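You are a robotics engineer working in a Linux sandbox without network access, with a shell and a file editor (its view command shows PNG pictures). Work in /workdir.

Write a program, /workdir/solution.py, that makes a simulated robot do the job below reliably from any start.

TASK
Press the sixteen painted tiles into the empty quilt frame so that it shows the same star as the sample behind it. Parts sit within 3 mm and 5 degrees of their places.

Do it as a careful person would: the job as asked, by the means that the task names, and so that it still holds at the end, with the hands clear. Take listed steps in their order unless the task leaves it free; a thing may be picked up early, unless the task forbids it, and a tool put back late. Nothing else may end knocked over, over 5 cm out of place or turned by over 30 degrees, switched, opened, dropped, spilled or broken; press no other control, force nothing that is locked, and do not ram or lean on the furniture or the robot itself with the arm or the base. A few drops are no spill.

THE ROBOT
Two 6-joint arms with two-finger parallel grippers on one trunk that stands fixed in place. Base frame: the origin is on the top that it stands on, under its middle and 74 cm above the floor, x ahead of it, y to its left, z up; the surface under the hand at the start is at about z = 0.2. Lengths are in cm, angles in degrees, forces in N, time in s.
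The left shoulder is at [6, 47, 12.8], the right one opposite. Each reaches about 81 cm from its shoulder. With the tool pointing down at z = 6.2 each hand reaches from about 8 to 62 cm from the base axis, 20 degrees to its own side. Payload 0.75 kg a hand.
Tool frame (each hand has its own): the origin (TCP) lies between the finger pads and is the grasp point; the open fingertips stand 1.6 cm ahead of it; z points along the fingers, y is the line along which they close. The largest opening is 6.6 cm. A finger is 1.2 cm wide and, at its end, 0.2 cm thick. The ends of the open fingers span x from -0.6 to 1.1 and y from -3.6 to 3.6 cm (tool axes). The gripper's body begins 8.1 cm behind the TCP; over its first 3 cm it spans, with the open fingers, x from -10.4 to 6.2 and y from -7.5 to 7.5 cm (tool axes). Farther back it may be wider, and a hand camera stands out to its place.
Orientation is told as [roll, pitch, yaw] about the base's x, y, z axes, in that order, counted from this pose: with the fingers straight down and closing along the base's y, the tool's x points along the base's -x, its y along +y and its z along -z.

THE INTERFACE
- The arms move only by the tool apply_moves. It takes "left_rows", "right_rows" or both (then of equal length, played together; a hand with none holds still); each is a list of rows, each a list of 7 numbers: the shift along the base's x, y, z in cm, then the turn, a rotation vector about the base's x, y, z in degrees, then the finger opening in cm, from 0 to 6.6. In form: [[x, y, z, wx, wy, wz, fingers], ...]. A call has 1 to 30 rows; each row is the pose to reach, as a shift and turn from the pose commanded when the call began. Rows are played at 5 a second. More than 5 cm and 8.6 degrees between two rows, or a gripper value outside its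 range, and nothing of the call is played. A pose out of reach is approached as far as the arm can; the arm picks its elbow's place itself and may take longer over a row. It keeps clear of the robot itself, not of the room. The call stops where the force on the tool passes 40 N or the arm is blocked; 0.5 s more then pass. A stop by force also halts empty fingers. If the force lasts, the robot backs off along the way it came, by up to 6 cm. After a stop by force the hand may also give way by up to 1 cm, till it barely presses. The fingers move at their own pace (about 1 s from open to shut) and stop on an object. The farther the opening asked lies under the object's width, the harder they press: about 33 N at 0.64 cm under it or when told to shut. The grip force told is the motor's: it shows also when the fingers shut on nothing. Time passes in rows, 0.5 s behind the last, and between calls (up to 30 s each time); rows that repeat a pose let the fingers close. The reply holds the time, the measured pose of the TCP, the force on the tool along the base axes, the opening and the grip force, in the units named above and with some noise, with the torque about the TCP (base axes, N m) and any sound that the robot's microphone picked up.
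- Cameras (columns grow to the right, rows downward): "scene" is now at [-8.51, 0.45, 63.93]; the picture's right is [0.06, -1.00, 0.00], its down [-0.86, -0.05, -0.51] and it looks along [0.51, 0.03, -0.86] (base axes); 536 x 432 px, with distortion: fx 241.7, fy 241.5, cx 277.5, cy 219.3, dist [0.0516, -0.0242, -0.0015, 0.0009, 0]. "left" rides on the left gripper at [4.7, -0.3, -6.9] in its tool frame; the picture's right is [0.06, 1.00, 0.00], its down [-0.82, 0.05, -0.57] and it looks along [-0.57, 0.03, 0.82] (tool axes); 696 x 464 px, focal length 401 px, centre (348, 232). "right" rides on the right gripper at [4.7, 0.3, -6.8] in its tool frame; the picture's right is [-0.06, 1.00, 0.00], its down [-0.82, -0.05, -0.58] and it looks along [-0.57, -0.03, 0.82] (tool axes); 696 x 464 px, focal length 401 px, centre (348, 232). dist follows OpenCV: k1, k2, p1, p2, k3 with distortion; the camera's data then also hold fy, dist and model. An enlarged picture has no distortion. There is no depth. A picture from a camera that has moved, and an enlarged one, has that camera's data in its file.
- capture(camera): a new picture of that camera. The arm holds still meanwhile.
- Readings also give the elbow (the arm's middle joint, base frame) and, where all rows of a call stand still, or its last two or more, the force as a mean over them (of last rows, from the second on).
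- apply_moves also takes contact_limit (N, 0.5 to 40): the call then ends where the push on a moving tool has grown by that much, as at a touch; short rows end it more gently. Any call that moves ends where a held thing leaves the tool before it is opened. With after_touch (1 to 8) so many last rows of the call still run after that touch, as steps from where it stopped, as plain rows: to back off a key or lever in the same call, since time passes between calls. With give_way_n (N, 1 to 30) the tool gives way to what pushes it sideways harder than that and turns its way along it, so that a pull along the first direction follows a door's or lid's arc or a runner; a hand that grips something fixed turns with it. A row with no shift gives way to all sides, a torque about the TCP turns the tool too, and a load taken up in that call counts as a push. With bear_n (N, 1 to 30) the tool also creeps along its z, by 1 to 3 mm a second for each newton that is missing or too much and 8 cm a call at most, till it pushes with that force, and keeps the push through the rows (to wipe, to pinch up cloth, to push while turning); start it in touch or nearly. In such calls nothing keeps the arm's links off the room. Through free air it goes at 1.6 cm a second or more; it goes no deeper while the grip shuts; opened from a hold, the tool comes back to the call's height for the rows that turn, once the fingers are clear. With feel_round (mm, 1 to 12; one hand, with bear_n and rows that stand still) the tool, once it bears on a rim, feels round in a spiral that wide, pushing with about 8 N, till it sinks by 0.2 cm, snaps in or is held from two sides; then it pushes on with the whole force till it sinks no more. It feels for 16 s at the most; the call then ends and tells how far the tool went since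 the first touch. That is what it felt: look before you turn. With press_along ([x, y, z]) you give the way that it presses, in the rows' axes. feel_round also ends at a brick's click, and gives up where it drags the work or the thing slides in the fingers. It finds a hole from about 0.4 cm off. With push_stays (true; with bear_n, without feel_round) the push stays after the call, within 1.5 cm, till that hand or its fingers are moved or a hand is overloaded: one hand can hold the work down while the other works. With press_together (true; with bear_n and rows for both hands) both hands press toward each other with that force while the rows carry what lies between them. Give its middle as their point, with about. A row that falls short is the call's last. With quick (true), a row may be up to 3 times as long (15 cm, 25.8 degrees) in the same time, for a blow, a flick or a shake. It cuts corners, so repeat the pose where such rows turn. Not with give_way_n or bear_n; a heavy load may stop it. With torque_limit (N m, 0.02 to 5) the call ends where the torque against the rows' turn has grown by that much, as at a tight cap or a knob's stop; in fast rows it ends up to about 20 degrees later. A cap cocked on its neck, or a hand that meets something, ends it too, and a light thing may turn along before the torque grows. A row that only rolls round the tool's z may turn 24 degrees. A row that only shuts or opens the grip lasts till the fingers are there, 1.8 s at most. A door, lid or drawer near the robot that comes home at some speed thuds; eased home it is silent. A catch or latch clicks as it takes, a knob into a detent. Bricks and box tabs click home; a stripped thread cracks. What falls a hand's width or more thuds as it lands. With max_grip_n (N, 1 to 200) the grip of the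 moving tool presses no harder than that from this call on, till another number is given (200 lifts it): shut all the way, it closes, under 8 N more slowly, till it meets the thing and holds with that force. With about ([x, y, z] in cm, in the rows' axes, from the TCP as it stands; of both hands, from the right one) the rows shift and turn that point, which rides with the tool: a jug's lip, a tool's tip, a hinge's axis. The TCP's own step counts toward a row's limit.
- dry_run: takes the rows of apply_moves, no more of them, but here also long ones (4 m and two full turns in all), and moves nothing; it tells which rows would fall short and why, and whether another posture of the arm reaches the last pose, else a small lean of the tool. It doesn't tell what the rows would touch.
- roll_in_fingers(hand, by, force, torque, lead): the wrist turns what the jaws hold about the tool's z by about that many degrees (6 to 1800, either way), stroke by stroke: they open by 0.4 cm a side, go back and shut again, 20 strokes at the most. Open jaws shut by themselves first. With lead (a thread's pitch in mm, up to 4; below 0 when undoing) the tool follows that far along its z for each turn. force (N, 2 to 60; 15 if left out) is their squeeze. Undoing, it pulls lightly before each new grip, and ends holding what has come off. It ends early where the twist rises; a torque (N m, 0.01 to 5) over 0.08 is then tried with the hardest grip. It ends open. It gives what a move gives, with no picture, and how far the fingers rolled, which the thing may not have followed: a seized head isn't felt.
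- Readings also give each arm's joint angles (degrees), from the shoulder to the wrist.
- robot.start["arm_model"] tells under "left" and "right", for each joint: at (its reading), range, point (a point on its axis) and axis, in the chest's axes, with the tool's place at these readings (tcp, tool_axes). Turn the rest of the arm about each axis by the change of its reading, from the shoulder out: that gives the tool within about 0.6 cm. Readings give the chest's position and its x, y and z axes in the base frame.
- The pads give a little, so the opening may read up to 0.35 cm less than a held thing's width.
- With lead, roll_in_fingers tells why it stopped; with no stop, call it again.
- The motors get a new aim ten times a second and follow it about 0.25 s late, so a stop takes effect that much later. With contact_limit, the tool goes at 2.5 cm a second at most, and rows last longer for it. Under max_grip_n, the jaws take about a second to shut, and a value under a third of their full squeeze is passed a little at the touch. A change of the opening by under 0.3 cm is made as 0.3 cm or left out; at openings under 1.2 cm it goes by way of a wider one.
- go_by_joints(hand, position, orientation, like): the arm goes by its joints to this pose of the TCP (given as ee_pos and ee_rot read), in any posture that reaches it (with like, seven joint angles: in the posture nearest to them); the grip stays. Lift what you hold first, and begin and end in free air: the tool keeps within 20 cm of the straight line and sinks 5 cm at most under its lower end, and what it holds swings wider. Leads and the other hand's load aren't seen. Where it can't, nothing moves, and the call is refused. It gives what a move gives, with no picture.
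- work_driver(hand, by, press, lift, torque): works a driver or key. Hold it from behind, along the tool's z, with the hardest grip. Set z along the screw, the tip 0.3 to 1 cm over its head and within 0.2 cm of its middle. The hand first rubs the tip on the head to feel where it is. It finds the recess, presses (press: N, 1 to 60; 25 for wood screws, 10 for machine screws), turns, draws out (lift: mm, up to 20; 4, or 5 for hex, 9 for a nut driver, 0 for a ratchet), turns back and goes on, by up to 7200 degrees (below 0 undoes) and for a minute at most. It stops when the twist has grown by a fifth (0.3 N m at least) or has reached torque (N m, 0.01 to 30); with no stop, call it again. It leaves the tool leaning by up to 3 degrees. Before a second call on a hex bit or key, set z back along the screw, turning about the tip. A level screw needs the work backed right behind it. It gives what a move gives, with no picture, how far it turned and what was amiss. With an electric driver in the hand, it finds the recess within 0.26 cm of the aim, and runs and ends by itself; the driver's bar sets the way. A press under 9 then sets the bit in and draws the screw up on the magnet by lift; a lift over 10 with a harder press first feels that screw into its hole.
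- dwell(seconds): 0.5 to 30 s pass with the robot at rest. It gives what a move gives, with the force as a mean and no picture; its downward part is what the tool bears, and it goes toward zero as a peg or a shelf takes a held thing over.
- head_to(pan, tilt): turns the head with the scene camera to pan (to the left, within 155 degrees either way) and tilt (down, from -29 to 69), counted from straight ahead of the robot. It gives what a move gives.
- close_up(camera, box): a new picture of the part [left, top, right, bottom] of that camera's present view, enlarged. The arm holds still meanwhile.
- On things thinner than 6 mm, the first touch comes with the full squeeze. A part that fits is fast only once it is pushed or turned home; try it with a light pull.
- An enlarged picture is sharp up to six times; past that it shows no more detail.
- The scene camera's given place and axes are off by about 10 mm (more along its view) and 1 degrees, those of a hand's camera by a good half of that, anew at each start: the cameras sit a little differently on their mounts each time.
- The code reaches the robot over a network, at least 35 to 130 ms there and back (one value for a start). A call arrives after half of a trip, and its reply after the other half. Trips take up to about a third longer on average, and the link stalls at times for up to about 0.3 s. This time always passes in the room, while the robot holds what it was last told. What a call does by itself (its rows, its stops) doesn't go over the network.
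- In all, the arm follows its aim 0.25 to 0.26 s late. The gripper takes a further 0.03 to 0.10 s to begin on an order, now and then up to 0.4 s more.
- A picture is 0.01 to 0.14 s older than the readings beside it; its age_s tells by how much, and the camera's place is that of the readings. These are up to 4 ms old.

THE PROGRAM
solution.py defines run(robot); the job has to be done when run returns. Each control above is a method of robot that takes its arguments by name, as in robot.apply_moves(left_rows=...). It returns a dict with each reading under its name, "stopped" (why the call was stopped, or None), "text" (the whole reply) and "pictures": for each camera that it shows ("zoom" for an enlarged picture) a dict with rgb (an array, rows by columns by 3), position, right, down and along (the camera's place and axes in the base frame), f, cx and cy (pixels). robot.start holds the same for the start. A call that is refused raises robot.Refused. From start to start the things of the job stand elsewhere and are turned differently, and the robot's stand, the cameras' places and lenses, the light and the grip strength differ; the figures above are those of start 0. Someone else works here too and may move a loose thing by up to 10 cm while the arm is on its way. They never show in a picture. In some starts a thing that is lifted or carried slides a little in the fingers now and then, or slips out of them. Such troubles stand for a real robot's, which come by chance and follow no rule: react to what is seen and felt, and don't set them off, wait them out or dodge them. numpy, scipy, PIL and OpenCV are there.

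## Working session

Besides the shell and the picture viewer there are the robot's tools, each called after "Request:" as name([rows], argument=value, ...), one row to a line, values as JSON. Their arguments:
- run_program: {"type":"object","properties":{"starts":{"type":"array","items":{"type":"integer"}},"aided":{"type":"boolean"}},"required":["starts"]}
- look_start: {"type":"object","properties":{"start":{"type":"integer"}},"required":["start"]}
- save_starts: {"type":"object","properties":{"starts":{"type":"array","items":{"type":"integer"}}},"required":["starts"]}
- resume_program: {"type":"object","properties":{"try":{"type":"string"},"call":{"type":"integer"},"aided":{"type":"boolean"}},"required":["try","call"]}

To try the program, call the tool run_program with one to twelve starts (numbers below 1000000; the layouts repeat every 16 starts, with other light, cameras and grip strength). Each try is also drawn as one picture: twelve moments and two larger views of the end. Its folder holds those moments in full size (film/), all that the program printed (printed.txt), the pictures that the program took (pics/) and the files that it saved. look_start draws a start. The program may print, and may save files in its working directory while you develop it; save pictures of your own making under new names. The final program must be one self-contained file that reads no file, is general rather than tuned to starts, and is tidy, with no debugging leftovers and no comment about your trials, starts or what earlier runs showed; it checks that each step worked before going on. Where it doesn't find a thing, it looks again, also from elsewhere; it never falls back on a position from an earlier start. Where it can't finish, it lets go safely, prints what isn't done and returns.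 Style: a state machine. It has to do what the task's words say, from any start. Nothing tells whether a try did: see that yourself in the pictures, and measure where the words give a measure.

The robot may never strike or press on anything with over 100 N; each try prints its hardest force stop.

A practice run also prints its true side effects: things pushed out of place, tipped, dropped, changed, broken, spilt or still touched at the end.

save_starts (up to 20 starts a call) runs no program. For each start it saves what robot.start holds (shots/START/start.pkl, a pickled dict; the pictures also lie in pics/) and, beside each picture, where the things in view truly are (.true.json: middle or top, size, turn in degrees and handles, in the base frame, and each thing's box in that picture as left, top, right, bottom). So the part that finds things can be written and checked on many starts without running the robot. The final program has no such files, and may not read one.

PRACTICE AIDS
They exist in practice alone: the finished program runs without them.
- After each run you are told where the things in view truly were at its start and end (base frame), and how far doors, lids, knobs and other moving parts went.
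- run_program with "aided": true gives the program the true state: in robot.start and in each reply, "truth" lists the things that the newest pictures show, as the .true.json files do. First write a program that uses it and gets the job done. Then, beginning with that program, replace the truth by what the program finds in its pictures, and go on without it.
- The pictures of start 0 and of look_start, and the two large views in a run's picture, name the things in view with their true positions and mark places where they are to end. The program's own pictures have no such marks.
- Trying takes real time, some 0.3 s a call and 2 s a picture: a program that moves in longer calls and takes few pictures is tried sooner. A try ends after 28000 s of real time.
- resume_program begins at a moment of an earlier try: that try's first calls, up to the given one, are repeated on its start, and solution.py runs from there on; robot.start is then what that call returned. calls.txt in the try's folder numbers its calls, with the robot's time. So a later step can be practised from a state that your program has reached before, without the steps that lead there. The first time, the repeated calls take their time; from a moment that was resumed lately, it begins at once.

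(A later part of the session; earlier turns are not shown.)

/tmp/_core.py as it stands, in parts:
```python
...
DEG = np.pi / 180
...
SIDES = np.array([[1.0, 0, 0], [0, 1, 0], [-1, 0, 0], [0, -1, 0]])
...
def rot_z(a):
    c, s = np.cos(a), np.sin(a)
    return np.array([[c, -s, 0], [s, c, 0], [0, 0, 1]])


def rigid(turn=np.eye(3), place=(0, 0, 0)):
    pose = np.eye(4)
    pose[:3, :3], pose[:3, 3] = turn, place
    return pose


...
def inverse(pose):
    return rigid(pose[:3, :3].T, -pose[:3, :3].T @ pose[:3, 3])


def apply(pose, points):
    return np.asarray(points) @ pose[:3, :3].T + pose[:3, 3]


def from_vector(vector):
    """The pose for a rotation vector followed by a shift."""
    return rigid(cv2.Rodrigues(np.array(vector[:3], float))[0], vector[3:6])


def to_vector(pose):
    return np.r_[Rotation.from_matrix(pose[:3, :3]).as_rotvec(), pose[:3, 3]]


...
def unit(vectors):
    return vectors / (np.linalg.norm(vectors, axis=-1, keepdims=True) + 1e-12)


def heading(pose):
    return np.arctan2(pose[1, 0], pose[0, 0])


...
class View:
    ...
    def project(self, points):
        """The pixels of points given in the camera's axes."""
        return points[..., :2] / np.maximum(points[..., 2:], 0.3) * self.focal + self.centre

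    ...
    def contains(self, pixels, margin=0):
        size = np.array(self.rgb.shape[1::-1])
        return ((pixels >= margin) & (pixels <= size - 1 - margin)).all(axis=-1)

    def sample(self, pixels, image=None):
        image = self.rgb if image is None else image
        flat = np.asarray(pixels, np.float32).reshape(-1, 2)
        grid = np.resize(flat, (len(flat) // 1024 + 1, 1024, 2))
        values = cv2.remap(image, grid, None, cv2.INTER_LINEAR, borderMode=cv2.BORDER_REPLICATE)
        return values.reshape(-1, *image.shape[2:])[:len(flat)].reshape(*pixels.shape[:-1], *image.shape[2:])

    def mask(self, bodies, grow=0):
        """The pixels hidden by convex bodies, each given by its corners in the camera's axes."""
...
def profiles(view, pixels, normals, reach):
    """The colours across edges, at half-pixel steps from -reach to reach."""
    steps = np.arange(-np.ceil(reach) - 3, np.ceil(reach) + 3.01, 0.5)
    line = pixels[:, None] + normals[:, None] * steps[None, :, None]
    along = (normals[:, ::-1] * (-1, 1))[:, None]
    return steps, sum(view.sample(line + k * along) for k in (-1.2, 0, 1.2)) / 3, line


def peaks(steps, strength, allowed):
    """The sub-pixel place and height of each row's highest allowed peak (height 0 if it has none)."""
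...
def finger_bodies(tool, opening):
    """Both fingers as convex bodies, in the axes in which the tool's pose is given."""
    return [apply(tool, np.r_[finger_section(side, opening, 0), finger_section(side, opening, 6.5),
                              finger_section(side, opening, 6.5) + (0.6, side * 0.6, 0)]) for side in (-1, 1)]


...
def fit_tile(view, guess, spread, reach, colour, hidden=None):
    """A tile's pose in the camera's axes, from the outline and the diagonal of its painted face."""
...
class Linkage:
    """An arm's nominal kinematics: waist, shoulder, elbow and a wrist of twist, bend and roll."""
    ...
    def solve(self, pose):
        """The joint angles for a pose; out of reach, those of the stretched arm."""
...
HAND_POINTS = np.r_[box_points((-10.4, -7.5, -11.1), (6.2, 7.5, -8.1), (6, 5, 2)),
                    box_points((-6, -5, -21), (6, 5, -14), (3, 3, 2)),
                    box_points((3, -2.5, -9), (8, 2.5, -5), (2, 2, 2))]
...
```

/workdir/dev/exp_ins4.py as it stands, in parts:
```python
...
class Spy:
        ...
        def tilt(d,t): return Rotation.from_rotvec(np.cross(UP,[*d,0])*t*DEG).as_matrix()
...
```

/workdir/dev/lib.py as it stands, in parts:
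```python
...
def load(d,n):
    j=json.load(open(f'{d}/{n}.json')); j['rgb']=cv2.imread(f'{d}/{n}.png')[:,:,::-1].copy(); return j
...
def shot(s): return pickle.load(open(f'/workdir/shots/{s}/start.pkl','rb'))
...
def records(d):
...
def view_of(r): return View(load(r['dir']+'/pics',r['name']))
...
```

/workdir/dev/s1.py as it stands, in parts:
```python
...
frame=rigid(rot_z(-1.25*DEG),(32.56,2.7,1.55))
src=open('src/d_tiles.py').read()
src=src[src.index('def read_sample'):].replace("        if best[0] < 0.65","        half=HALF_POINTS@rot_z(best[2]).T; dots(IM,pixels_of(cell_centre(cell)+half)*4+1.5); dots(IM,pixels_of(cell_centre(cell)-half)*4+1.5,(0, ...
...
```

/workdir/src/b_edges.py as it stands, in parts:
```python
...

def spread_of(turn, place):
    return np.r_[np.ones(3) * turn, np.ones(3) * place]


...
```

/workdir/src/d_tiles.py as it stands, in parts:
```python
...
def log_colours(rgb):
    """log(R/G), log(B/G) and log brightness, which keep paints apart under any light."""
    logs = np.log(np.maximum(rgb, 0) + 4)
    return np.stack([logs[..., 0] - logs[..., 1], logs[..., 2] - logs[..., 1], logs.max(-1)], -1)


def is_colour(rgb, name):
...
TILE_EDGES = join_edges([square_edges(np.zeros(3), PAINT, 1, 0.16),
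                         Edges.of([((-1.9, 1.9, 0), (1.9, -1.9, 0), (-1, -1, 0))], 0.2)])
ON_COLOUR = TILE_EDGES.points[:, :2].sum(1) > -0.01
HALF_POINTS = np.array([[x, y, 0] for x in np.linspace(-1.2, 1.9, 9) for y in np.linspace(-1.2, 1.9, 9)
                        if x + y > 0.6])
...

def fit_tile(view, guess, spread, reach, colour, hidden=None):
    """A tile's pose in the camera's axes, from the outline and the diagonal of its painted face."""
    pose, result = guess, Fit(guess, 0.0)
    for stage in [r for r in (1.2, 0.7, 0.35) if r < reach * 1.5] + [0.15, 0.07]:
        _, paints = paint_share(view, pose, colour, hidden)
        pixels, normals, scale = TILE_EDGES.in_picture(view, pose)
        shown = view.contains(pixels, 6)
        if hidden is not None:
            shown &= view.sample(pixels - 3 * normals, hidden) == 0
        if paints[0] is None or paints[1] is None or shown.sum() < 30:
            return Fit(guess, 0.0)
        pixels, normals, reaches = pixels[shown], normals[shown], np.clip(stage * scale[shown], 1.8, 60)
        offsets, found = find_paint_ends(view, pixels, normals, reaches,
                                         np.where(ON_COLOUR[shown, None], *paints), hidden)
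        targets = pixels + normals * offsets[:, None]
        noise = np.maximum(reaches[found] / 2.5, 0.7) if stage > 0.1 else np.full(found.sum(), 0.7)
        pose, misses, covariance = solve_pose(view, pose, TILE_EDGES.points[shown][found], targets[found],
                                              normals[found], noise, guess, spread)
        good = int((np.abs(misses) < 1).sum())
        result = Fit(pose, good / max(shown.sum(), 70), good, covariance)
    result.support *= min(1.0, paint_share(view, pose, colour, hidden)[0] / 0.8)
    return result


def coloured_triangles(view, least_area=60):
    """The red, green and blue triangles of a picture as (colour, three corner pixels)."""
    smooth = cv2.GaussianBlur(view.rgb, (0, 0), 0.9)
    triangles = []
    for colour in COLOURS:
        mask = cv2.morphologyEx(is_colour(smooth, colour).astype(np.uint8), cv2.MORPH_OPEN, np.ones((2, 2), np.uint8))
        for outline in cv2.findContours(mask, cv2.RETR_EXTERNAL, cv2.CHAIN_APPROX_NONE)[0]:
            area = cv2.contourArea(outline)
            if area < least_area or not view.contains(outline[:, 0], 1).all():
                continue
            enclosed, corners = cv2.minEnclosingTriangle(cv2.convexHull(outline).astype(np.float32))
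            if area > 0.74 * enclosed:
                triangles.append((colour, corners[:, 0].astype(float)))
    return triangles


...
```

View /workdir/dev/a.png

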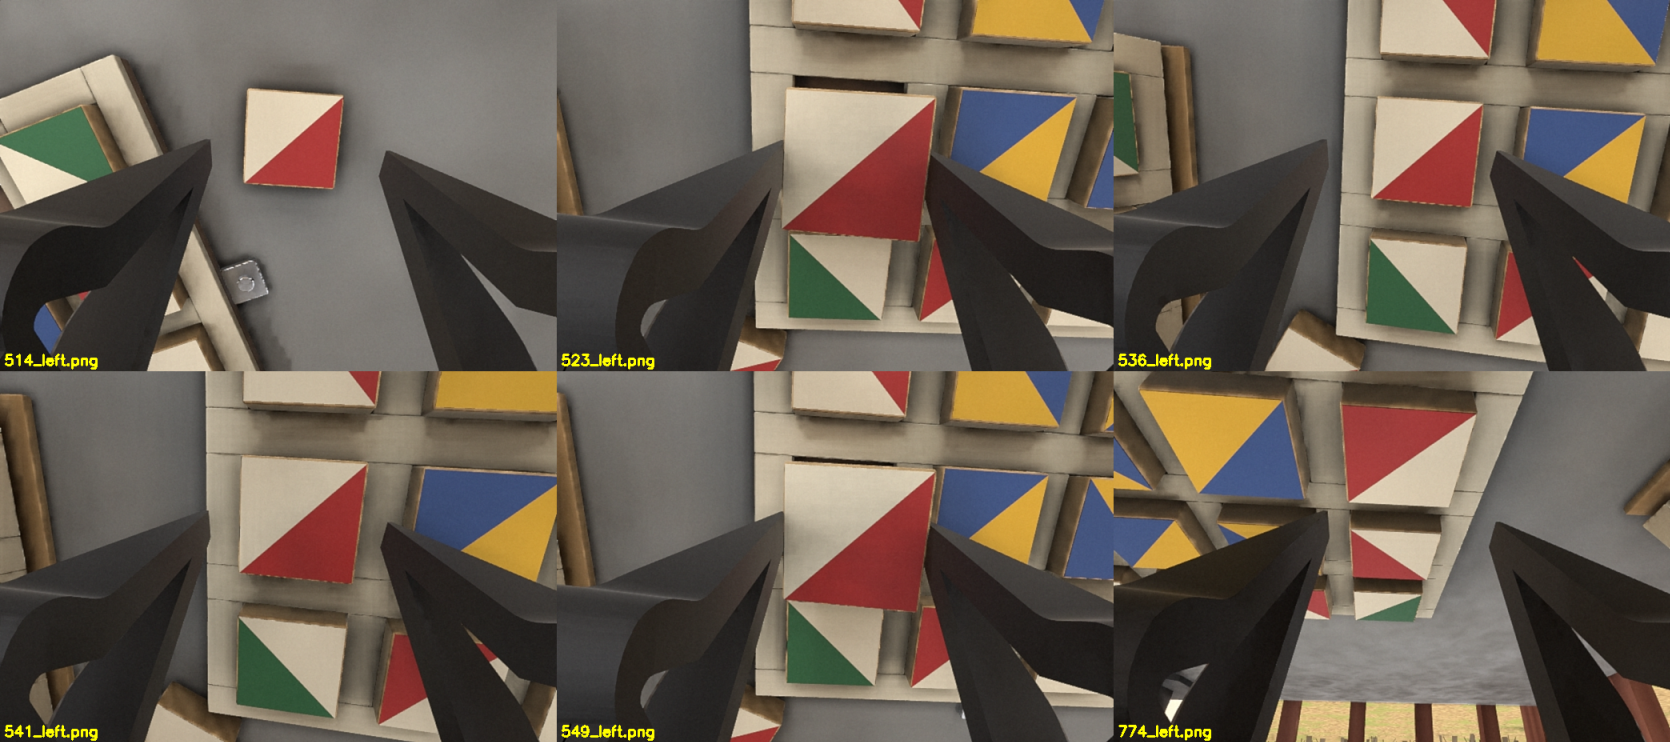

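```bash
cd /workdir; cat > dev/t1.py <<'E'
exec(open('/workdir/dev/lib.py').read())
if len(sys.argv)>1: exec(open(sys.argv[1]).read())
D=[]
if os.path.exists('/tmp/t1.pkl'): D=pickle.load(open('/tmp/t1.pkl','rb'))
else:
  for d in sorted(glob.glob('runs/015_*')):
    for r in records(d):
        if r['kind']=='sight_frame': continue
        v=view_of(r); hid=v.mask(finger_bodies(r['tic'],r['width']),3); cam=r['camera']
        if r['kind']=='sight_held': g=r['tic']@r['held']; up=(r['tic']@inverse(r['grasp']))
        else:
            p=r['tile'][1]
            if r['state']!='release' and (p[2,3]>2.6): continue
            g=inverse(cam)@rigid(rot_z(heading(p)),(*p[:2,3],min(p[2,3],2.8) if r['state']=='release' else 1.93))
            f=fit_tile(v,g,np.array([.1*DEG,.1*DEG,8*DEG,1,1,.2]),1.2 if r['state']=='approach' else .35,r['tile'][0],hid)
            if f.support<.4: continue
            up=inverse(cam)@r['target'] if r['state']=='release' else f.pose; g=f.pose if r['state']!='release' else up
        D.append(dict(dir=d,name=r['name'],state=r['state'],g=g,up=up,col=r['tile'][0],tic=r['tic'],w=r['width'],inc=np.degrees(np.arccos(-unit(up[:3,3])@up[:3,2]))))
  pickle.dump(D,open('/tmp/t1.pkl','wb'))
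rows=[]
for r in D:
    v=view_of(r); hid=v.mask(finger_bodies(r['tic'],r['w']),0 if r['state']=='carry' else 3)
    f=fit_tile(v,r['g'],np.array([15*DEG,15*DEG,8*DEG,1,1,.8]),.35,r['col'],hid)
    rows.append(np.r_[to_vector(inverse(r['up'])@f.pose)/U,f.support,r['inc']])
rows=np.array(rows); st=np.array([r['state'] for r in D]); col=np.array([r['col'] for r in D])
for s in ('approach','grip','release','carry'):
    for lo,hi in ((0,15),(15,25),(25,90)):
        m=(st==s)&(rows[:,7]>=lo)&(rows[:,7]<hi)
        if m.sum():
            t=np.hypot(*rows[m,:2].T); print(f'{s:9s} inc {lo}-{hi} n={m.sum():3d} tilt med {np.median(t):.2f} 90% {np.percentile(t,90):.2f} max {t.max():.1f} | z med {np.median(rows[m,5]):.2f} sd {rows[m,5].std():.2f} | xy {np.median(rows[m,3:5],0)} {rows[m,3:5].std(0)} sup {np.median(rows[m,6]):.2f} min {rows[m,6].min():.2f}')
pickle.dump((D,rows),open('/tmp/t1_out.pkl','wb'))
E
time python3 dev/t1.py
```

```text
approach  inc 0-15 n= 68 tilt med 4.02 90% 8.43 max 10.6 | z med -0.01 sd 0.11 | xy [0.01 0.02] [0.02 0.02] sup 0.89 min 0.64
approach  inc 15-25 n=117 tilt med 1.43 90% 3.39 max 5.5 | z med -0.00 sd 0.04 | xy [0. 0.] [0.01 0.01] sup 0.95 min 0.70
approach  inc 25-90 n=  2 tilt med 0.63 90% 0.90 max 1.0 | z med -0.01 sd 0.03 | xy [-0.    0.01] [0.02 0.01] sup 0.95 min 0.89
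grip      inc 0-15 n= 41 tilt med 2.64 90% 6.59 max 9.5 | z med -0.01 sd 0.05 | xy [0.01 0.01] [0.01 0.03] sup 0.88 min 0.63
grip      inc 15-25 n= 86 tilt med 1.05 90% 1.99 max 4.1 | z med 0.00 sd 0.04 | xy [0.   0.01] [0.01 0.01] sup 0.95 min 0.78
grip      inc 25-90 n= 58 tilt med 0.75 90% 1.17 max 1.5 | z med 0.01 sd 0.03 | xy [-0.  0.] [0.01 0.01] sup 0.95 min 0.81
release   inc 0-15 n= 64 tilt med 2.68 90% 6.30 max 9.3 | z med 0.03 sd 0.11 | xy [-0.01 -0.01] [0.09 0.04] sup 0.93 min 0.67
release   inc 15-25 n=111 tilt med 0.85 90% 1.54 max 3.0 | z med 0.00 sd 0.03 | xy [ 0.   -0.01] [0.03 0.03] sup 0.98 min 0.75
release   inc 25-90 n=  9 tilt med 0.41 90% 0.89 max 2.1 | z med 0.00 sd 0.02 | xy [-0.03  0.02] [0.02 0.04] sup 0.97 min 0.93
carry     inc 0-15 n= 43 tilt med 1.22 90% 6.40 max 8.5 | z med 0.04 sd 0.12 | xy [-0.02 -0.  ] [0.09 0.07] sup 0.89 min 0.64
carry     inc 15-25 n= 36 tilt med 0.61 90% 1.27 max 2.3 | z med 0.06 sd 0.13 | xy [-0. -0.] [0.08 0.07] sup 0.92 min 0.81
carry     inc 25-90 n=116 tilt med 0.57 90% 1.16 max 3.3 | z med 0.06 sd 0.18 | xy [ 0.01 -0.01] [0.07 0.07] sup 0.89 min 0.69
real	0m36.374s
user	0m35.472s
sys	0m0.460s
```

```bash
cd /workdir; cat > dev/v1.py <<'E'
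import os
SL=float(os.environ.get('SL',0)); SC=float(os.environ.get('SC',0)); AL=float(os.environ.get('AL',-9)); OFF=float(os.environ.get('OFF',0))
def solve_pose(view, pose, points, targets, normals, noise, prior, spread, slack=None):
    slack = np.zeros((len(points), 0)) if slack is None else slack
    extra = np.zeros(slack.shape[1]); spread=np.r_[spread,np.ones(len(extra))]
    for _ in range(6):
        seen = apply(pose, points)
        misses = ((view.project(seen) - targets) * normals).sum(1)+slack@extra
        by_point = np.c_[normals, -(normals * seen[:, :2]).sum(1) / seen[:, 2]] * view.focal / seen[:, 2:]
        by_point = by_point @ pose[:3, :3]
        jacobian = np.c_[np.cross(points, by_point), by_point,slack]
        weights = 1 / (1 + (misses / noise) ** 2) ** 2 / (2 * noise) ** 2
        information = jacobian.T @ (jacobian * weights[:, None]) + np.diag(spread ** -2.0)
        pull = jacobian.T @ (weights * misses) + np.r_[to_vector(inverse(prior) @ pose),extra] / spread ** 2
        step=-np.linalg.solve(information, pull)
        pose = pose @ from_vector(step[:6]); extra=extra+step[6:]
    misses = ((view.project(apply(pose, points)) - targets) * normals).sum(1)+slack@extra
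    return pose, misses, np.linalg.inv(information)[:6,:6]
GROUP=(TILE_EDGES.outward@SIDES.T>.99)*np.array([SC,SC,SL,SL])
def find_paint_ends(view, pixels, normals, reach, paints, hidden):
    steps, colours, line = profiles(view, pixels, normals, reach.max() + 2)
    grad=gaussian_filter1d(colours, 1.5, axis=1, order=1)
    strength = 2 * np.linalg.norm(grad, axis=2)
    if AL>-9:
        cream=is_colour(paints,'cream')
        strength[cream]=-2*1.7*(grad[cream]@np.array([-AL,0,1]))
    unlike = (log_colours(colours) - log_colours(paints)[:, None]) / (0.2, 0.17, 0.35)
    alike = np.exp(-0.5 * (unlike ** 2).sum(2))
    inside = np.minimum(np.roll(alike, 5, axis=1), np.roll(alike, 8, axis=1))
    outside = np.minimum(np.roll(alike, -3, axis=1), np.roll(alike, -6, axis=1))
    allowed = (np.abs(steps) <= reach[:, None]) & view.contains(line, 3) & (inside > 0.12)
    if hidden is not None:
        allowed &= view.sample(line, hidden) == 0
    offsets, heights = peaks(steps, strength, allowed * (inside + 0.3) * (1.1 - outside))
    return offsets, heights > 6
_s=open('src/d_tiles.py').read(); _s=_s[_s.index('def fit_tile'):_s.index('def coloured_tri')]
exec(_s.replace("noise, guess, spread)","noise, guess, spread,(GROUP*scale[:,None])[shown][found])"))
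E
(SL=0.04 SC=0.015 python3 dev/t1.py dev/v1.py > /tmp/o1 &  AL=0.35 python3 dev/t1.py dev/v1.py > /tmp/o2; wait); echo slack; cat /tmp/o1; echo blue; cat /tmp/o2
```

```text
slack
approach  inc 0-15 n= 68 tilt med 2.23 90% 6.71 max 8.1 | z med -0.07 sd 0.09 | xy [0.02 0.03] [0.02 0.02] sup 0.95 min 0.65
approach  inc 15-25 n=117 tilt med 0.66 90% 1.82 max 3.6 | z med -0.03 sd 0.04 | xy [0.01 0.01] [0.02 0.02] sup 0.98 min 0.81
approach  inc 25-90 n=  2 tilt med 0.44 90% 0.47 max 0.5 | z med -0.03 sd 0.03 | xy [-0.01  0.01] [0.01 0.01] sup 0.95 min 0.90
grip      inc 0-15 n= 41 tilt med 1.20 90% 2.63 max 6.2 | z med -0.06 sd 0.04 | xy [0.01 0.01] [0.01 0.01] sup 0.96 min 0.67
grip      inc 15-25 n= 86 tilt med 0.54 90% 1.00 max 2.4 | z med -0.03 sd 0.03 | xy [0.01 0.01] [0.01 0.01] sup 0.99 min 0.81
grip      inc 25-90 n= 58 tilt med 0.37 90% 0.72 max 1.0 | z med -0.02 sd 0.02 | xy [0.01 0.01] [0.01 0.01] sup 0.98 min 0.85
release   inc 0-15 n= 64 tilt med 1.36 90% 3.63 max 5.3 | z med -0.02 sd 0.09 | xy [-0.01 -0.  ] [0.08 0.04] sup 0.97 min 0.68
release   inc 15-25 n=111 tilt med 0.46 90% 1.07 max 1.6 | z med -0.04 sd 0.03 | xy [ 0.01 -0.  ] [0.04 0.03] sup 0.99 min 0.82
release   inc 25-90 n=  9 tilt med 0.25 90% 0.82 max 2.0 | z med -0.03 sd 0.04 | xy [-0.02  0.03] [0.03 0.05] sup 0.98 min 0.93
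carry     inc 0-15 n= 43 tilt med 1.13 90% 6.90 max 8.7 | z med 0.01 sd 0.11 | xy [-0.01 -0.  ] [0.09 0.06] sup 0.89 min 0.75
carry     inc 15-25 n= 36 tilt med 0.54 90% 1.23 max 2.7 | z med 0.04 sd 0.12 | xy [ 0. -0.] [0.07 0.06] sup 0.94 min 0.65
carry     inc 25-90 n=116 tilt med 0.38 90% 0.93 max 3.4 | z med 0.05 sd 0.17 | xy [ 0.01 -0.01] [0.07 0.06] sup 0.91 min 0.75
blue
approach  inc 0-15 n= 68 tilt med 3.62 90% 7.06 max 8.9 | z med -0.05 sd 0.08 | xy [0.02 0.02] [0.02 0.02] sup 0.89 min 0.64
approach  inc 15-25 n=117 tilt med 1.42 90% 3.18 max 5.5 | z med -0.04 sd 0.04 | xy [0.01 0.01] [0.01 0.01] sup 0.97 min 0.70
approach  inc 25-90 n=  2 tilt med 0.58 90% 0.86 max 0.9 | z med -0.03 sd 0.04 | xy [-0.01  0.01] [0.02 0.01] sup 1.00 min 0.99
grip      inc 0-15 n= 41 tilt med 2.24 90% 3.83 max 5.2 | z med -0.04 sd 0.05 | xy [0.01 0.01] [0.02 0.02] sup 0.95 min 0.63
grip      inc 15-25 n= 86 tilt med 1.03 90% 1.88 max 3.4 | z med -0.02 sd 0.03 | xy [0.   0.01] [0.01 0.01] sup 0.96 min 0.78
grip      inc 25-90 n= 58 tilt med 0.64 90% 1.12 max 1.3 | z med -0.01 sd 0.03 | xy [0.01 0.  ] [0.01 0.01] sup 0.96 min 0.81
release   inc 0-15 n= 64 tilt med 2.37 90% 4.42 max 6.0 | z med 0.01 sd 0.06 | xy [-0.01 -0.01] [0.08 0.04] sup 0.95 min 0.67
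release   inc 15-25 n=111 tilt med 0.82 90% 1.63 max 3.0 | z med -0.01 sd 0.03 | xy [ 0.   -0.01] [0.03 0.03] sup 0.99 min 0.76
release   inc 25-90 n=  9 tilt med 0.42 90% 0.91 max 2.1 | z med -0.00 sd 0.02 | xy [-0.02  0.02] [0.02 0.04] sup 0.97 min 0.93
carry     inc 0-15 n= 43 tilt med 1.34 90% 6.79 max 8.6 | z med 0.02 sd 0.11 | xy [-0.02  0.  ] [0.09 0.07] sup 0.90 min 0.63
carry     inc 15-25 n= 36 tilt med 0.60 90% 1.15 max 2.3 | z med 0.05 sd 0.11 | xy [0.01 0.  ] [0.07 0.05] sup 0.93 min 0.66
carry     inc 25-90 n=116 tilt med 0.52 90% 1.02 max 3.3 | z med 0.06 sd 0.17 | xy [ 0.01 -0.  ] [0.07 0.07] sup 0.89 min 0.67
```

```bash
cd /workdir; (SL=0.06 SC=0.04 python3 dev/t1.py dev/v1.py > /tmp/o1 &  sleep 3; SL=0.05 SC=0.03 AL=0.35 python3 dev/t1.py dev/v1.py > /tmp/o2; wait); echo slack; grep "0-15" /tmp/o1; echo both; grep "0-15" /tmp/o2; python3 - <<'E'
import pickle,numpy as np
np.set_printoptions(precision=2,suppress=True)
D,rows=pickle.load(open('/tmp/t1_out.pkl','rb'))
t=np.hypot(*rows[:,:2].T)
for i in np.argsort(-t)[:16]: print(D[i]['dir'][5:],D[i]['name'],D[i]['state'],D[i]['col'],rows[i])
E
```

```text
slack
approach  inc 0-15 n= 68 tilt med 1.25 90% 3.19 max 7.5 | z med -0.06 sd 0.07 | xy [0.02 0.03] [0.02 0.02] sup 0.96 min 0.71
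grip      inc 0-15 n= 41 tilt med 0.63 90% 1.28 max 3.4 | z med -0.04 sd 0.04 | xy [0.02 0.02] [0.01 0.01] sup 0.95 min 0.73
release   inc 0-15 n= 64 tilt med 0.72 90% 1.62 max 3.2 | z med -0.01 sd 0.07 | xy [-0.   -0.01] [0.08 0.04] sup 0.98 min 0.76
carry     inc 0-15 n= 43 tilt med 0.87 90% 6.68 max 8.8 | z med 0.01 sd 0.11 | xy [-0.01 -0.  ] [0.09 0.06] sup 0.91 min 0.68
both
approach  inc 0-15 n= 68 tilt med 1.34 90% 2.95 max 4.3 | z med -0.10 sd 0.06 | xy [0.02 0.03] [0.02 0.02] sup 0.96 min 0.70
grip      inc 0-15 n= 41 tilt med 0.75 90% 1.66 max 2.7 | z med -0.06 sd 0.05 | xy [0.02 0.02] [0.02 0.02] sup 0.98 min 0.73
release   inc 0-15 n= 64 tilt med 0.73 90% 1.54 max 4.4 | z med -0.03 sd 0.05 | xy [-0. -0.] [0.08 0.04] sup 0.98 min 0.74
carry     inc 0-15 n= 43 tilt med 0.95 90% 6.67 max 8.8 | z med 0.01 sd 0.11 | xy [-0.01 -0.  ] [0.09 0.06] sup 0.91 min 0.74
015_start14 401_left carry red [ 2.24 -8.52 -0.35 -0.1   0.15 -0.01  0.93  9.68]
015_start8 523_left carry red [ 6.93 -4.93  0.15  0.18 -0.03 -0.19  0.74 12.95]
015_start15 461_left carry red [ 8.42 -0.29  0.22  0.08 -0.1   0.08  0.86  6.13]
015_start13 496_left carry red [-0.74 -8.28 -0.02 -0.12  0.04  0.12  0.83 10.98]
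015_start12 270_right carry red [-1.58 -6.49 -0.95 -0.05  0.07 -0.13  0.91 10.73]
015_start8 574_left carry red [ 6.5  -1.33 -0.16  0.2  -0.03 -0.26  0.92 12.95]
015_start8 549_left carry red [ 6.18  0.18  0.54  0.27 -0.03 -0.26  0.78 12.95]
015_start10 453_left carry red [-5.2   0.49 -0.99 -0.05 -0.07  0.15  0.77  8.51]
015_start8 724_left release red [-3.21 -3.06 -1.06  0.23 -0.03  0.25  0.84  8.  ]
015_start10 481_left approach blue [-4.23 -0.56 -0.28 -0.02  0.01  0.18  0.7   7.98]
015_start15 487_left carry red [ 3.64 -0.73 -0.11 -0.02 -0.05 -0.16  0.89  6.13]
015_start9 445_left carry red [ 0.   -3.5   0.11 -0.17  0.01 -0.52  0.94 32.28]
015_start15 452_left approach red [-2.76  1.93  0.15  0.07  0.06 -0.14  0.91  4.68]
015_start14 512_right approach green [-3.23  0.87 -0.27  0.    0.04 -0.08  0.93 12.8 ]
015_start15 506_left approach green [-3.17  1.05  0.05  0.05  0.04 -0.14  0.98  3.49]
015_start12 289_right approach green [-3.15  0.75 -0.06  0.06  0.03 -0.08  0.82  5.24]
```

```bash
cd /workdir; sed 's/^GROUP=.*/_o=TILE_EDGES.outward; GROUP=np.c_[(_o[:,0]**2-_o[:,1]**2)*SL,_o[:,0]*_o[:,1]*2*SC]/' dev/v1.py > dev/v2.py; (SL=0.06 SC=0.06 python3 dev/t1.py dev/v2.py > /tmp/o1 &  sleep 3; SL=0.1 SC=0.1 AL=0.35 python3 dev/t1.py dev/v2.py > /tmp/o2; wait); echo slack; grep -E "0-15|15-25" /tmp/o1; echo both; grep -E "0-15|15-25" /tmp/o2
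```

```text
slack
approach  inc 0-15 n= 68 tilt med 0.70 90% 1.82 max 6.7 | z med 0.01 sd 0.05 | xy [0. 0.] [0.02 0.01] sup 0.94 min 0.73
approach  inc 15-25 n=117 tilt med 0.37 90% 0.90 max 1.5 | z med 0.01 sd 0.03 | xy [-0. -0.] [0.01 0.01] sup 0.98 min 0.83
grip      inc 0-15 n= 41 tilt med 0.44 90% 1.11 max 2.7 | z med 0.00 sd 0.06 | xy [-0. -0.] [0.03 0.02] sup 0.96 min 0.73
grip      inc 15-25 n= 86 tilt med 0.27 90% 0.60 max 1.2 | z med 0.01 sd 0.02 | xy [-0. -0.] [0.01 0.01] sup 0.99 min 0.84
release   inc 0-15 n= 64 tilt med 0.48 90% 1.42 max 2.5 | z med 0.03 sd 0.07 | xy [-0.02 -0.03] [0.09 0.04] sup 0.98 min 0.77
release   inc 15-25 n=111 tilt med 0.25 90% 0.83 max 1.5 | z med 0.00 sd 0.03 | xy [ 0.   -0.02] [0.03 0.03] sup 0.99 min 0.88
carry     inc 0-15 n= 43 tilt med 0.80 90% 6.61 max 8.9 | z med 0.03 sd 0.10 | xy [-0.03 -0.01] [0.09 0.07] sup 0.91 min 0.77
carry     inc 15-25 n= 36 tilt med 0.60 90% 1.37 max 3.0 | z med 0.05 sd 0.12 | xy [-0.01 -0.02] [0.07 0.06] sup 0.94 min 0.84
both
approach  inc 0-15 n= 68 tilt med 0.44 90% 0.97 max 3.3 | z med -0.02 sd 0.07 | xy [0. 0.] [0.02 0.02] sup 0.95 min 0.73
approach  inc 15-25 n=117 tilt med 0.31 90% 0.67 max 1.3 | z med -0.01 sd 0.03 | xy [-0.  0.] [0.01 0.01] sup 0.98 min 0.81
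grip      inc 0-15 n= 41 tilt med 0.28 90% 0.83 max 2.2 | z med -0.02 sd 0.06 | xy [ 0. -0.] [0.02 0.02] sup 0.98 min 0.72
grip      inc 15-25 n= 86 tilt med 0.22 90% 0.50 max 1.2 | z med -0.01 sd 0.02 | xy [-0. -0.] [0.01 0.01] sup 0.99 min 0.85
release   inc 0-15 n= 64 tilt med 0.39 90% 1.00 max 6.8 | z med 0.02 sd 0.05 | xy [-0.02 -0.02] [0.08 0.04] sup 0.98 min 0.79
release   inc 15-25 n=111 tilt med 0.19 90% 0.56 max 1.5 | z med -0.01 sd 0.03 | xy [ 0.   -0.02] [0.03 0.03] sup 1.00 min 0.89
carry     inc 0-15 n= 43 tilt med 0.81 90% 6.57 max 8.9 | z med 0.02 sd 0.10 | xy [-0.02 -0.01] [0.09 0.07] sup 0.92 min 0.80
carry     inc 15-25 n= 36 tilt med 0.61 90% 1.39 max 3.0 | z med 0.05 sd 0.14 | xy [-0.01 -0.01] [0.07 0.06] sup 0.94 min 0.69
```

```bash
cd /workdir; python3 - <<'E'
p='src/b_edges.py'; s=open(p).read()
a=s.index('def solve_pose'); b=s.index('def spread_of')
s=s[:a]+'''def solve_pose(view, pose, points, targets, normals, noise, prior, spread, slack=None):
    """The pose that puts model points on their found edges, with outliers weighted down.

    The pose is drawn toward a prior pose by its spread (six numbers, in the model's axes). Each
    column of slack is a way in which the edges may be seen amiss together, in pixels.
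    Returns the pose, the points' misses in pixels and the pose's covariance."""
    def misses():
        return ((view.project(apply(pose, points)) - targets) * normals).sum(1) + slack @ taken

    slack = np.zeros((len(points), 0)) if slack is None else slack
    taken = np.zeros(slack.shape[1])
    stiffness = np.r_[spread ** -2.0, np.ones(len(taken))]
    for _ in range(6):
        seen, missed = apply(pose, points), misses()
        by_point = np.c_[normals, -(normals * seen[:, :2]).sum(1) / seen[:, 2]] * view.focal / seen[:, 2:]
        by_point = by_point @ pose[:3, :3]
        jacobian = np.c_[np.cross(points, by_point), by_point, slack]
        weights = 1 / (1 + (missed / noise) ** 2) ** 2 / (2 * noise) ** 2
        information = jacobian.T @ (jacobian * weights[:, None]) + np.diag(stiffness)
        pull = jacobian.T @ (weights * missed) + np.r_[to_vector(inverse(prior) @ pose), taken] * stiffness
        step = -np.linalg.solve(information, pull)
        pose, taken = pose @ from_vector(step[:6]), taken + step[6:]
    return pose, misses(), np.linalg.inv(information)[:6, :6]


'''+s[b:]
open(p,'w').write(s)
p='src/d_tiles.py'; s=open(p).read()
s=s.replace('''HALF_POINTS =''','''# Blur shifts the seen edges of light and dark paint unequally, which must not pass for a tilt.
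TILE_SLACK = 0.12 * np.array([(x * x - y * y, 2 * x * y) for x, y, _ in TILE_EDGES.outward])
HALF_POINTS =''',1)
s=s.replace('''        pose, misses, covariance = solve_pose(view, pose, TILE_EDGES.points[shown][found], targets[found],
                                              normals[found], noise, guess, spread)''','''        used = np.flatnonzero(shown)[found]
        pose, misses, covariance = solve_pose(view, pose, TILE_EDGES.points[used], targets[found], normals[found],
                                              noise, guess, spread, TILE_SLACK[used] * scale[used, None])''')
open(p,'w').write(s)
E
python3 dev/t1.py | grep -E "0-15|15-25"
for s in 8 12 14; do echo == $s; grep -E "job|TEXT|SURVEY|SET_D|^GRIP" runs/015_start$s/trace.txt | cut -c1-75 | sed 's/TEXT right hand out of reach.*/X/' | uniq -c | grep -B2 -A1 X | grep -v "^--" | cut -c5-; done
```

```text
approach  inc 0-15 n= 68 tilt med 0.49 90% 1.19 max 2.4 | z med 0.01 sd 0.05 | xy [-0. -0.] [0.02 0.01] sup 0.96 min 0.69
approach  inc 15-25 n=117 tilt med 0.35 90% 0.70 max 1.5 | z med 0.01 sd 0.03 | xy [-0. -0.] [0.01 0.01] sup 0.98 min 0.82
grip      inc 0-15 n= 41 tilt med 0.34 90% 0.83 max 2.0 | z med 0.01 sd 0.06 | xy [-0. -0.] [0.03 0.02] sup 0.97 min 0.72
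grip      inc 15-25 n= 86 tilt med 0.25 90% 0.66 max 1.2 | z med 0.01 sd 0.02 | xy [-0. -0.] [0.01 0.01] sup 0.99 min 0.84
release   inc 0-15 n= 64 tilt med 0.50 90% 1.13 max 1.9 | z med 0.04 sd 0.07 | xy [-0.02 -0.03] [0.09 0.04] sup 0.98 min 0.77
release   inc 15-25 n=111 tilt med 0.26 90% 0.75 max 1.6 | z med 0.00 sd 0.03 | xy [ 0.   -0.02] [0.03 0.03] sup 0.99 min 0.89
carry     inc 0-15 n= 43 tilt med 0.78 90% 6.80 max 8.9 | z med 0.03 sd 0.10 | xy [-0.03 -0.01] [0.08 0.07] sup 0.92 min 0.78
carry     inc 15-25 n= 36 tilt med 0.66 90% 1.40 max 6.0 | z med 0.06 sd 0.13 | xy [-0.01 -0.02] [0.07 0.06] sup 0.93 min 0.65
== 8
  1   job right green [ 21.61 -37.94   1.9 ] -> (0, 3) lean 0 effort 0.0+0.0 cp
  1 GRIP t=79 call=38
  7    X
  1 SURVEY t=88 call=47
  1   job right green [ 21.6  -37.95   1.9 ] -> (0, 3) lean 0 effort 0.0+0.0 cp
  1 GRIP t=329 call=173
  7    X
  1 SURVEY t=338 call=182
== 12
  1   job right green [ 16.57 -33.58   1.9 ] -> (0, 3) lean 10 effort 0.0+0.0 c
  1 GRIP t=270 call=148
  6    X
  1 SURVEY t=279 call=157
  1   job right green [ 16.58 -33.59   1.9 ] -> (0, 3) lean 19 effort 0.4+0.0 c
  1 GRIP t=450 call=250
  1    X
  1   job left red [25.37 33.35  1.92] -> (1, 0) lean 0 effort 0.0+0.0 cpu 0.2
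== 14
  1   job right green [  7.38 -31.51   1.91] -> (0, 3) lean 10 effort 3.0+0.0 c
  1 GRIP t=840 call=460
  7    X
  1 SURVEY t=848 call=469
  1   job right green [  7.46 -31.52   1.91] -> (0, 3) lean 10 effort 2.9+1.1 c
  1 GRIP t=867 call=479
  7    X
  1 SURVEY t=875 call=488
  1   job right green [  7.42 -31.55   1.91] -> (0, 3) lean 19 effort 6.0+0.0 c
  1 GRIP t=900 call=500
  7    X
  1 SURVEY t=907 call=509
```

```bash
cd /workdir; cat > dev/t2.py <<'E'
exec(open('/workdir/dev/lib.py').read())
import re
st=shot(0); rows=[]
for d in sorted(glob.glob('runs/015_*')):
    txt=open(d+'/trace.txt').read()
    blocks=re.split(r'\n(?=[A-Z])',txt); bad={int(re.search(r'call=(\d+)',b)[1]) for b in blocks if b.startswith('GRIP') and 'body' in b}
    for r in records(d):
        if r['state']=='grip':
            L=Linkage(st['arm_model'][r['arm']],np.array(st['chest position']))
            pose=r['tile'][1]@r['grasp']; P=apply(pose,HAND_POINTS); dist=np.hypot(*(P-L.shoulder)[:,:2].T)
            q=L.solve(pose)/DEG; i=dist.argmin()
            rows.append((dist.min(),any(0<=r['call']-b<8 for b in bad),d[9:],r['arm'],np.hypot(*(pose[:3,3]-L.shoulder)[:2]),HAND_POINTS[i],P[i,2],q))
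rows.sort(key=lambda r:r[0])
for r in rows[:24]: print(f'{r[0]:.1f}',*r[1:4],f'{r[4]:.1f}',r[5],f'{r[6]:.1f}',r[7].round())
print(sum(r[1] for r in rows))
E
python3 dev/t2.py; cat dev/exp_dry.py | head -30; grep -h -m3 -i "reach" runs/00*/printed.txt runs/01[0-2]*/printed.txt | cut -c1-250 | head
```

```text
8.1 True start14 right 15.6 [ 2.88 -7.5  -8.1 ] 11.2 [ 60. -97. 143.  21.  54.  51.]
8.1 True start14 right 15.6 [  2.88  -7.5  -11.1 ] 14.1 [  71. -101.  144.   13.   50.   67.]
8.2 True start14 right 15.7 [-0.44  7.5  -8.1 ] 10.7 [  73. -101.  144.   13.   50. -111.]
8.2 False start13 right 14.6 [ 8.   2.5 -5. ] 9.9 [ 52. -89. 136.  -4.  62.  -8.]
8.5 False start6 right 14.9 [ 6.2 -7.5 -8.1] 12.2 [ 31. -90. 137.  10.  60.  21.]
8.6 True start12 right 17.5 [ 6.2  7.5 -8.1] 11.2 [ 75. -91. 138. -21.  56. -20.]
8.8 False start9 left 15.1 [ 8.   2.5 -5. ] 9.9 [-54. -89. 136.  -9.  61. -18.]
9.5 False start12 left 15.9 [ 6.2  7.5 -8.1] 12.4 [  1. -89. 135. -10.  61. -22.]
9.5 False start14 right 16.2 [ 8.  -2.5 -5. ] 8.9 [ 85. -93. 138.   0.  55.   0.]
9.7 False start14 left 15.9 [ 8.  -2.5 -5. ] 10.0 [-85. -88. 135.   9.  61.  20.]
9.7 False start15 left 18.1 [ 6.2 -7.5 -8.1] 11.7 [-65. -91. 136.   8.  54.  33.]
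9.9 False start7 right 18.1 [ 6.2  7.5 -8.1] 12.3 [ 43. -88. 135. -18.  56. -40.]
9.9 False start13 left 15.7 [ 8.   2.5 -5. ] 9.9 [-62. -87. 134.  -0.  62.  -1.]
10.1 False start10 right 18.8 [  6.2  -7.5 -11.1] 13.7 [ 19. -95. 139.   0.  46.  32.]
10.1 False start11 right 19.3 [  6.2  -7.5 -11.1] 13.7 [ 22. -95. 138.   0.  46.  37.]
10.2 False start8 right 18.4 [ 8.  -2.5 -9. ] 11.7 [ 30. -97. 140.   0.  47.   8.]
10.4 False start14 left 17.2 [ 6.2 -7.5 -8.1] 12.3 [-50. -86. 133.  11.  60.  23.]
10.4 True start8 right 18.1 [  2.88   7.5  -11.1 ] 13.8 [ 31. -97. 140.   0.  47. -81.]
10.5 True start12 right 17.7 [ 8.  -2.5 -5. ] 9.0 [ 46. -91. 136.   5.  55.  22.]
10.5 True start8 right 18.0 [ -3.76  -7.5  -11.1 ] 13.7 [ 30. -97. 140.   0.  47.  97.]
10.5 False start6 left 17.3 [ 8.   2.5 -5. ] 9.0 [-81. -91. 136.  -0.  56.  -1.]
10.7 False start8 right 20.3 [  6.2  -7.5 -11.1] 13.9 [ 53. -93. 136.   0.  47.  57.]
10.7 False start11 right 19.0 [ 8.   2.5 -9. ] 11.5 [ 54. -95. 139.   0.  46. -22.]
10.8 False start10 right 17.1 [ 6.2  7.5 -8.1] 11.7 [ 69. -85. 133. -17.  62. -11.]
7

def run(robot):
    a=Arm(robot,'right'); b=Arm(robot,'left')
    b.glide(b.model.joints(rigid(TOOL_DOWN,(25,47,25))),pace=3)
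    a.glide(a.model.joints(rigid(TOOL_DOWN,(27,-22,10))),pace=3)
    f=open('dry.txt','w')
    for P in [(9.4,-32.5,2.5),(14,-36,2.5),(18,-47,2.5),(12,0,2.5),(10,-8,2.5),(14,6,2.5)]:
        for yaw in (0,60,120,180,240,-60):
            for lean in (0,):
                T=rigid(rot_z(yaw*DEG)@rot_y(lean*DEG)@TOOL_DOWN,P); q=a.linkage.solve(T); o=a.linkage.forward(a.q)
                rows=[]
                for k in (.33,.66,1):
                    p=a.linkage.forward(a.q+(q-a.q)*k); rows.append([*map(float,p[:3,3]-o[:3,3]),*map(float,Rotation.from_matrix(p[:3,:3]@o[:3,:3].T).as_rotvec(degrees=True)),5.8])
                r=robot.dry_run(right_rows=rows)
                print(P,yaw,lean,(q/DEG).round(),r['text'][:230].replace('\n',' | '),list(r) if yaw==0 and P[0]==9.4 else '',file=f)
    f.close()
{'stopped': None, 'text': 'right hand would fall short: row 12, 13, 14, 15, 16, 17, 18 (row 12: joint 6 at its end (1 is at the shoulder); short by 0.2 cm and 3.0 degrees; another posture of the arm reaches the last pose)', 'right hand would fall sho
{'stopped': None, 'text': 'right hand would fall short: row 6, 7, 8, 9, 10, 11, 12, 13, 14, 15 (row 6: joint 6 at its end (1 is at the shoulder); short by 0.1 cm and 6.0 degrees; another posture of the arm reaches the last pose)', 'right hand would f
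```

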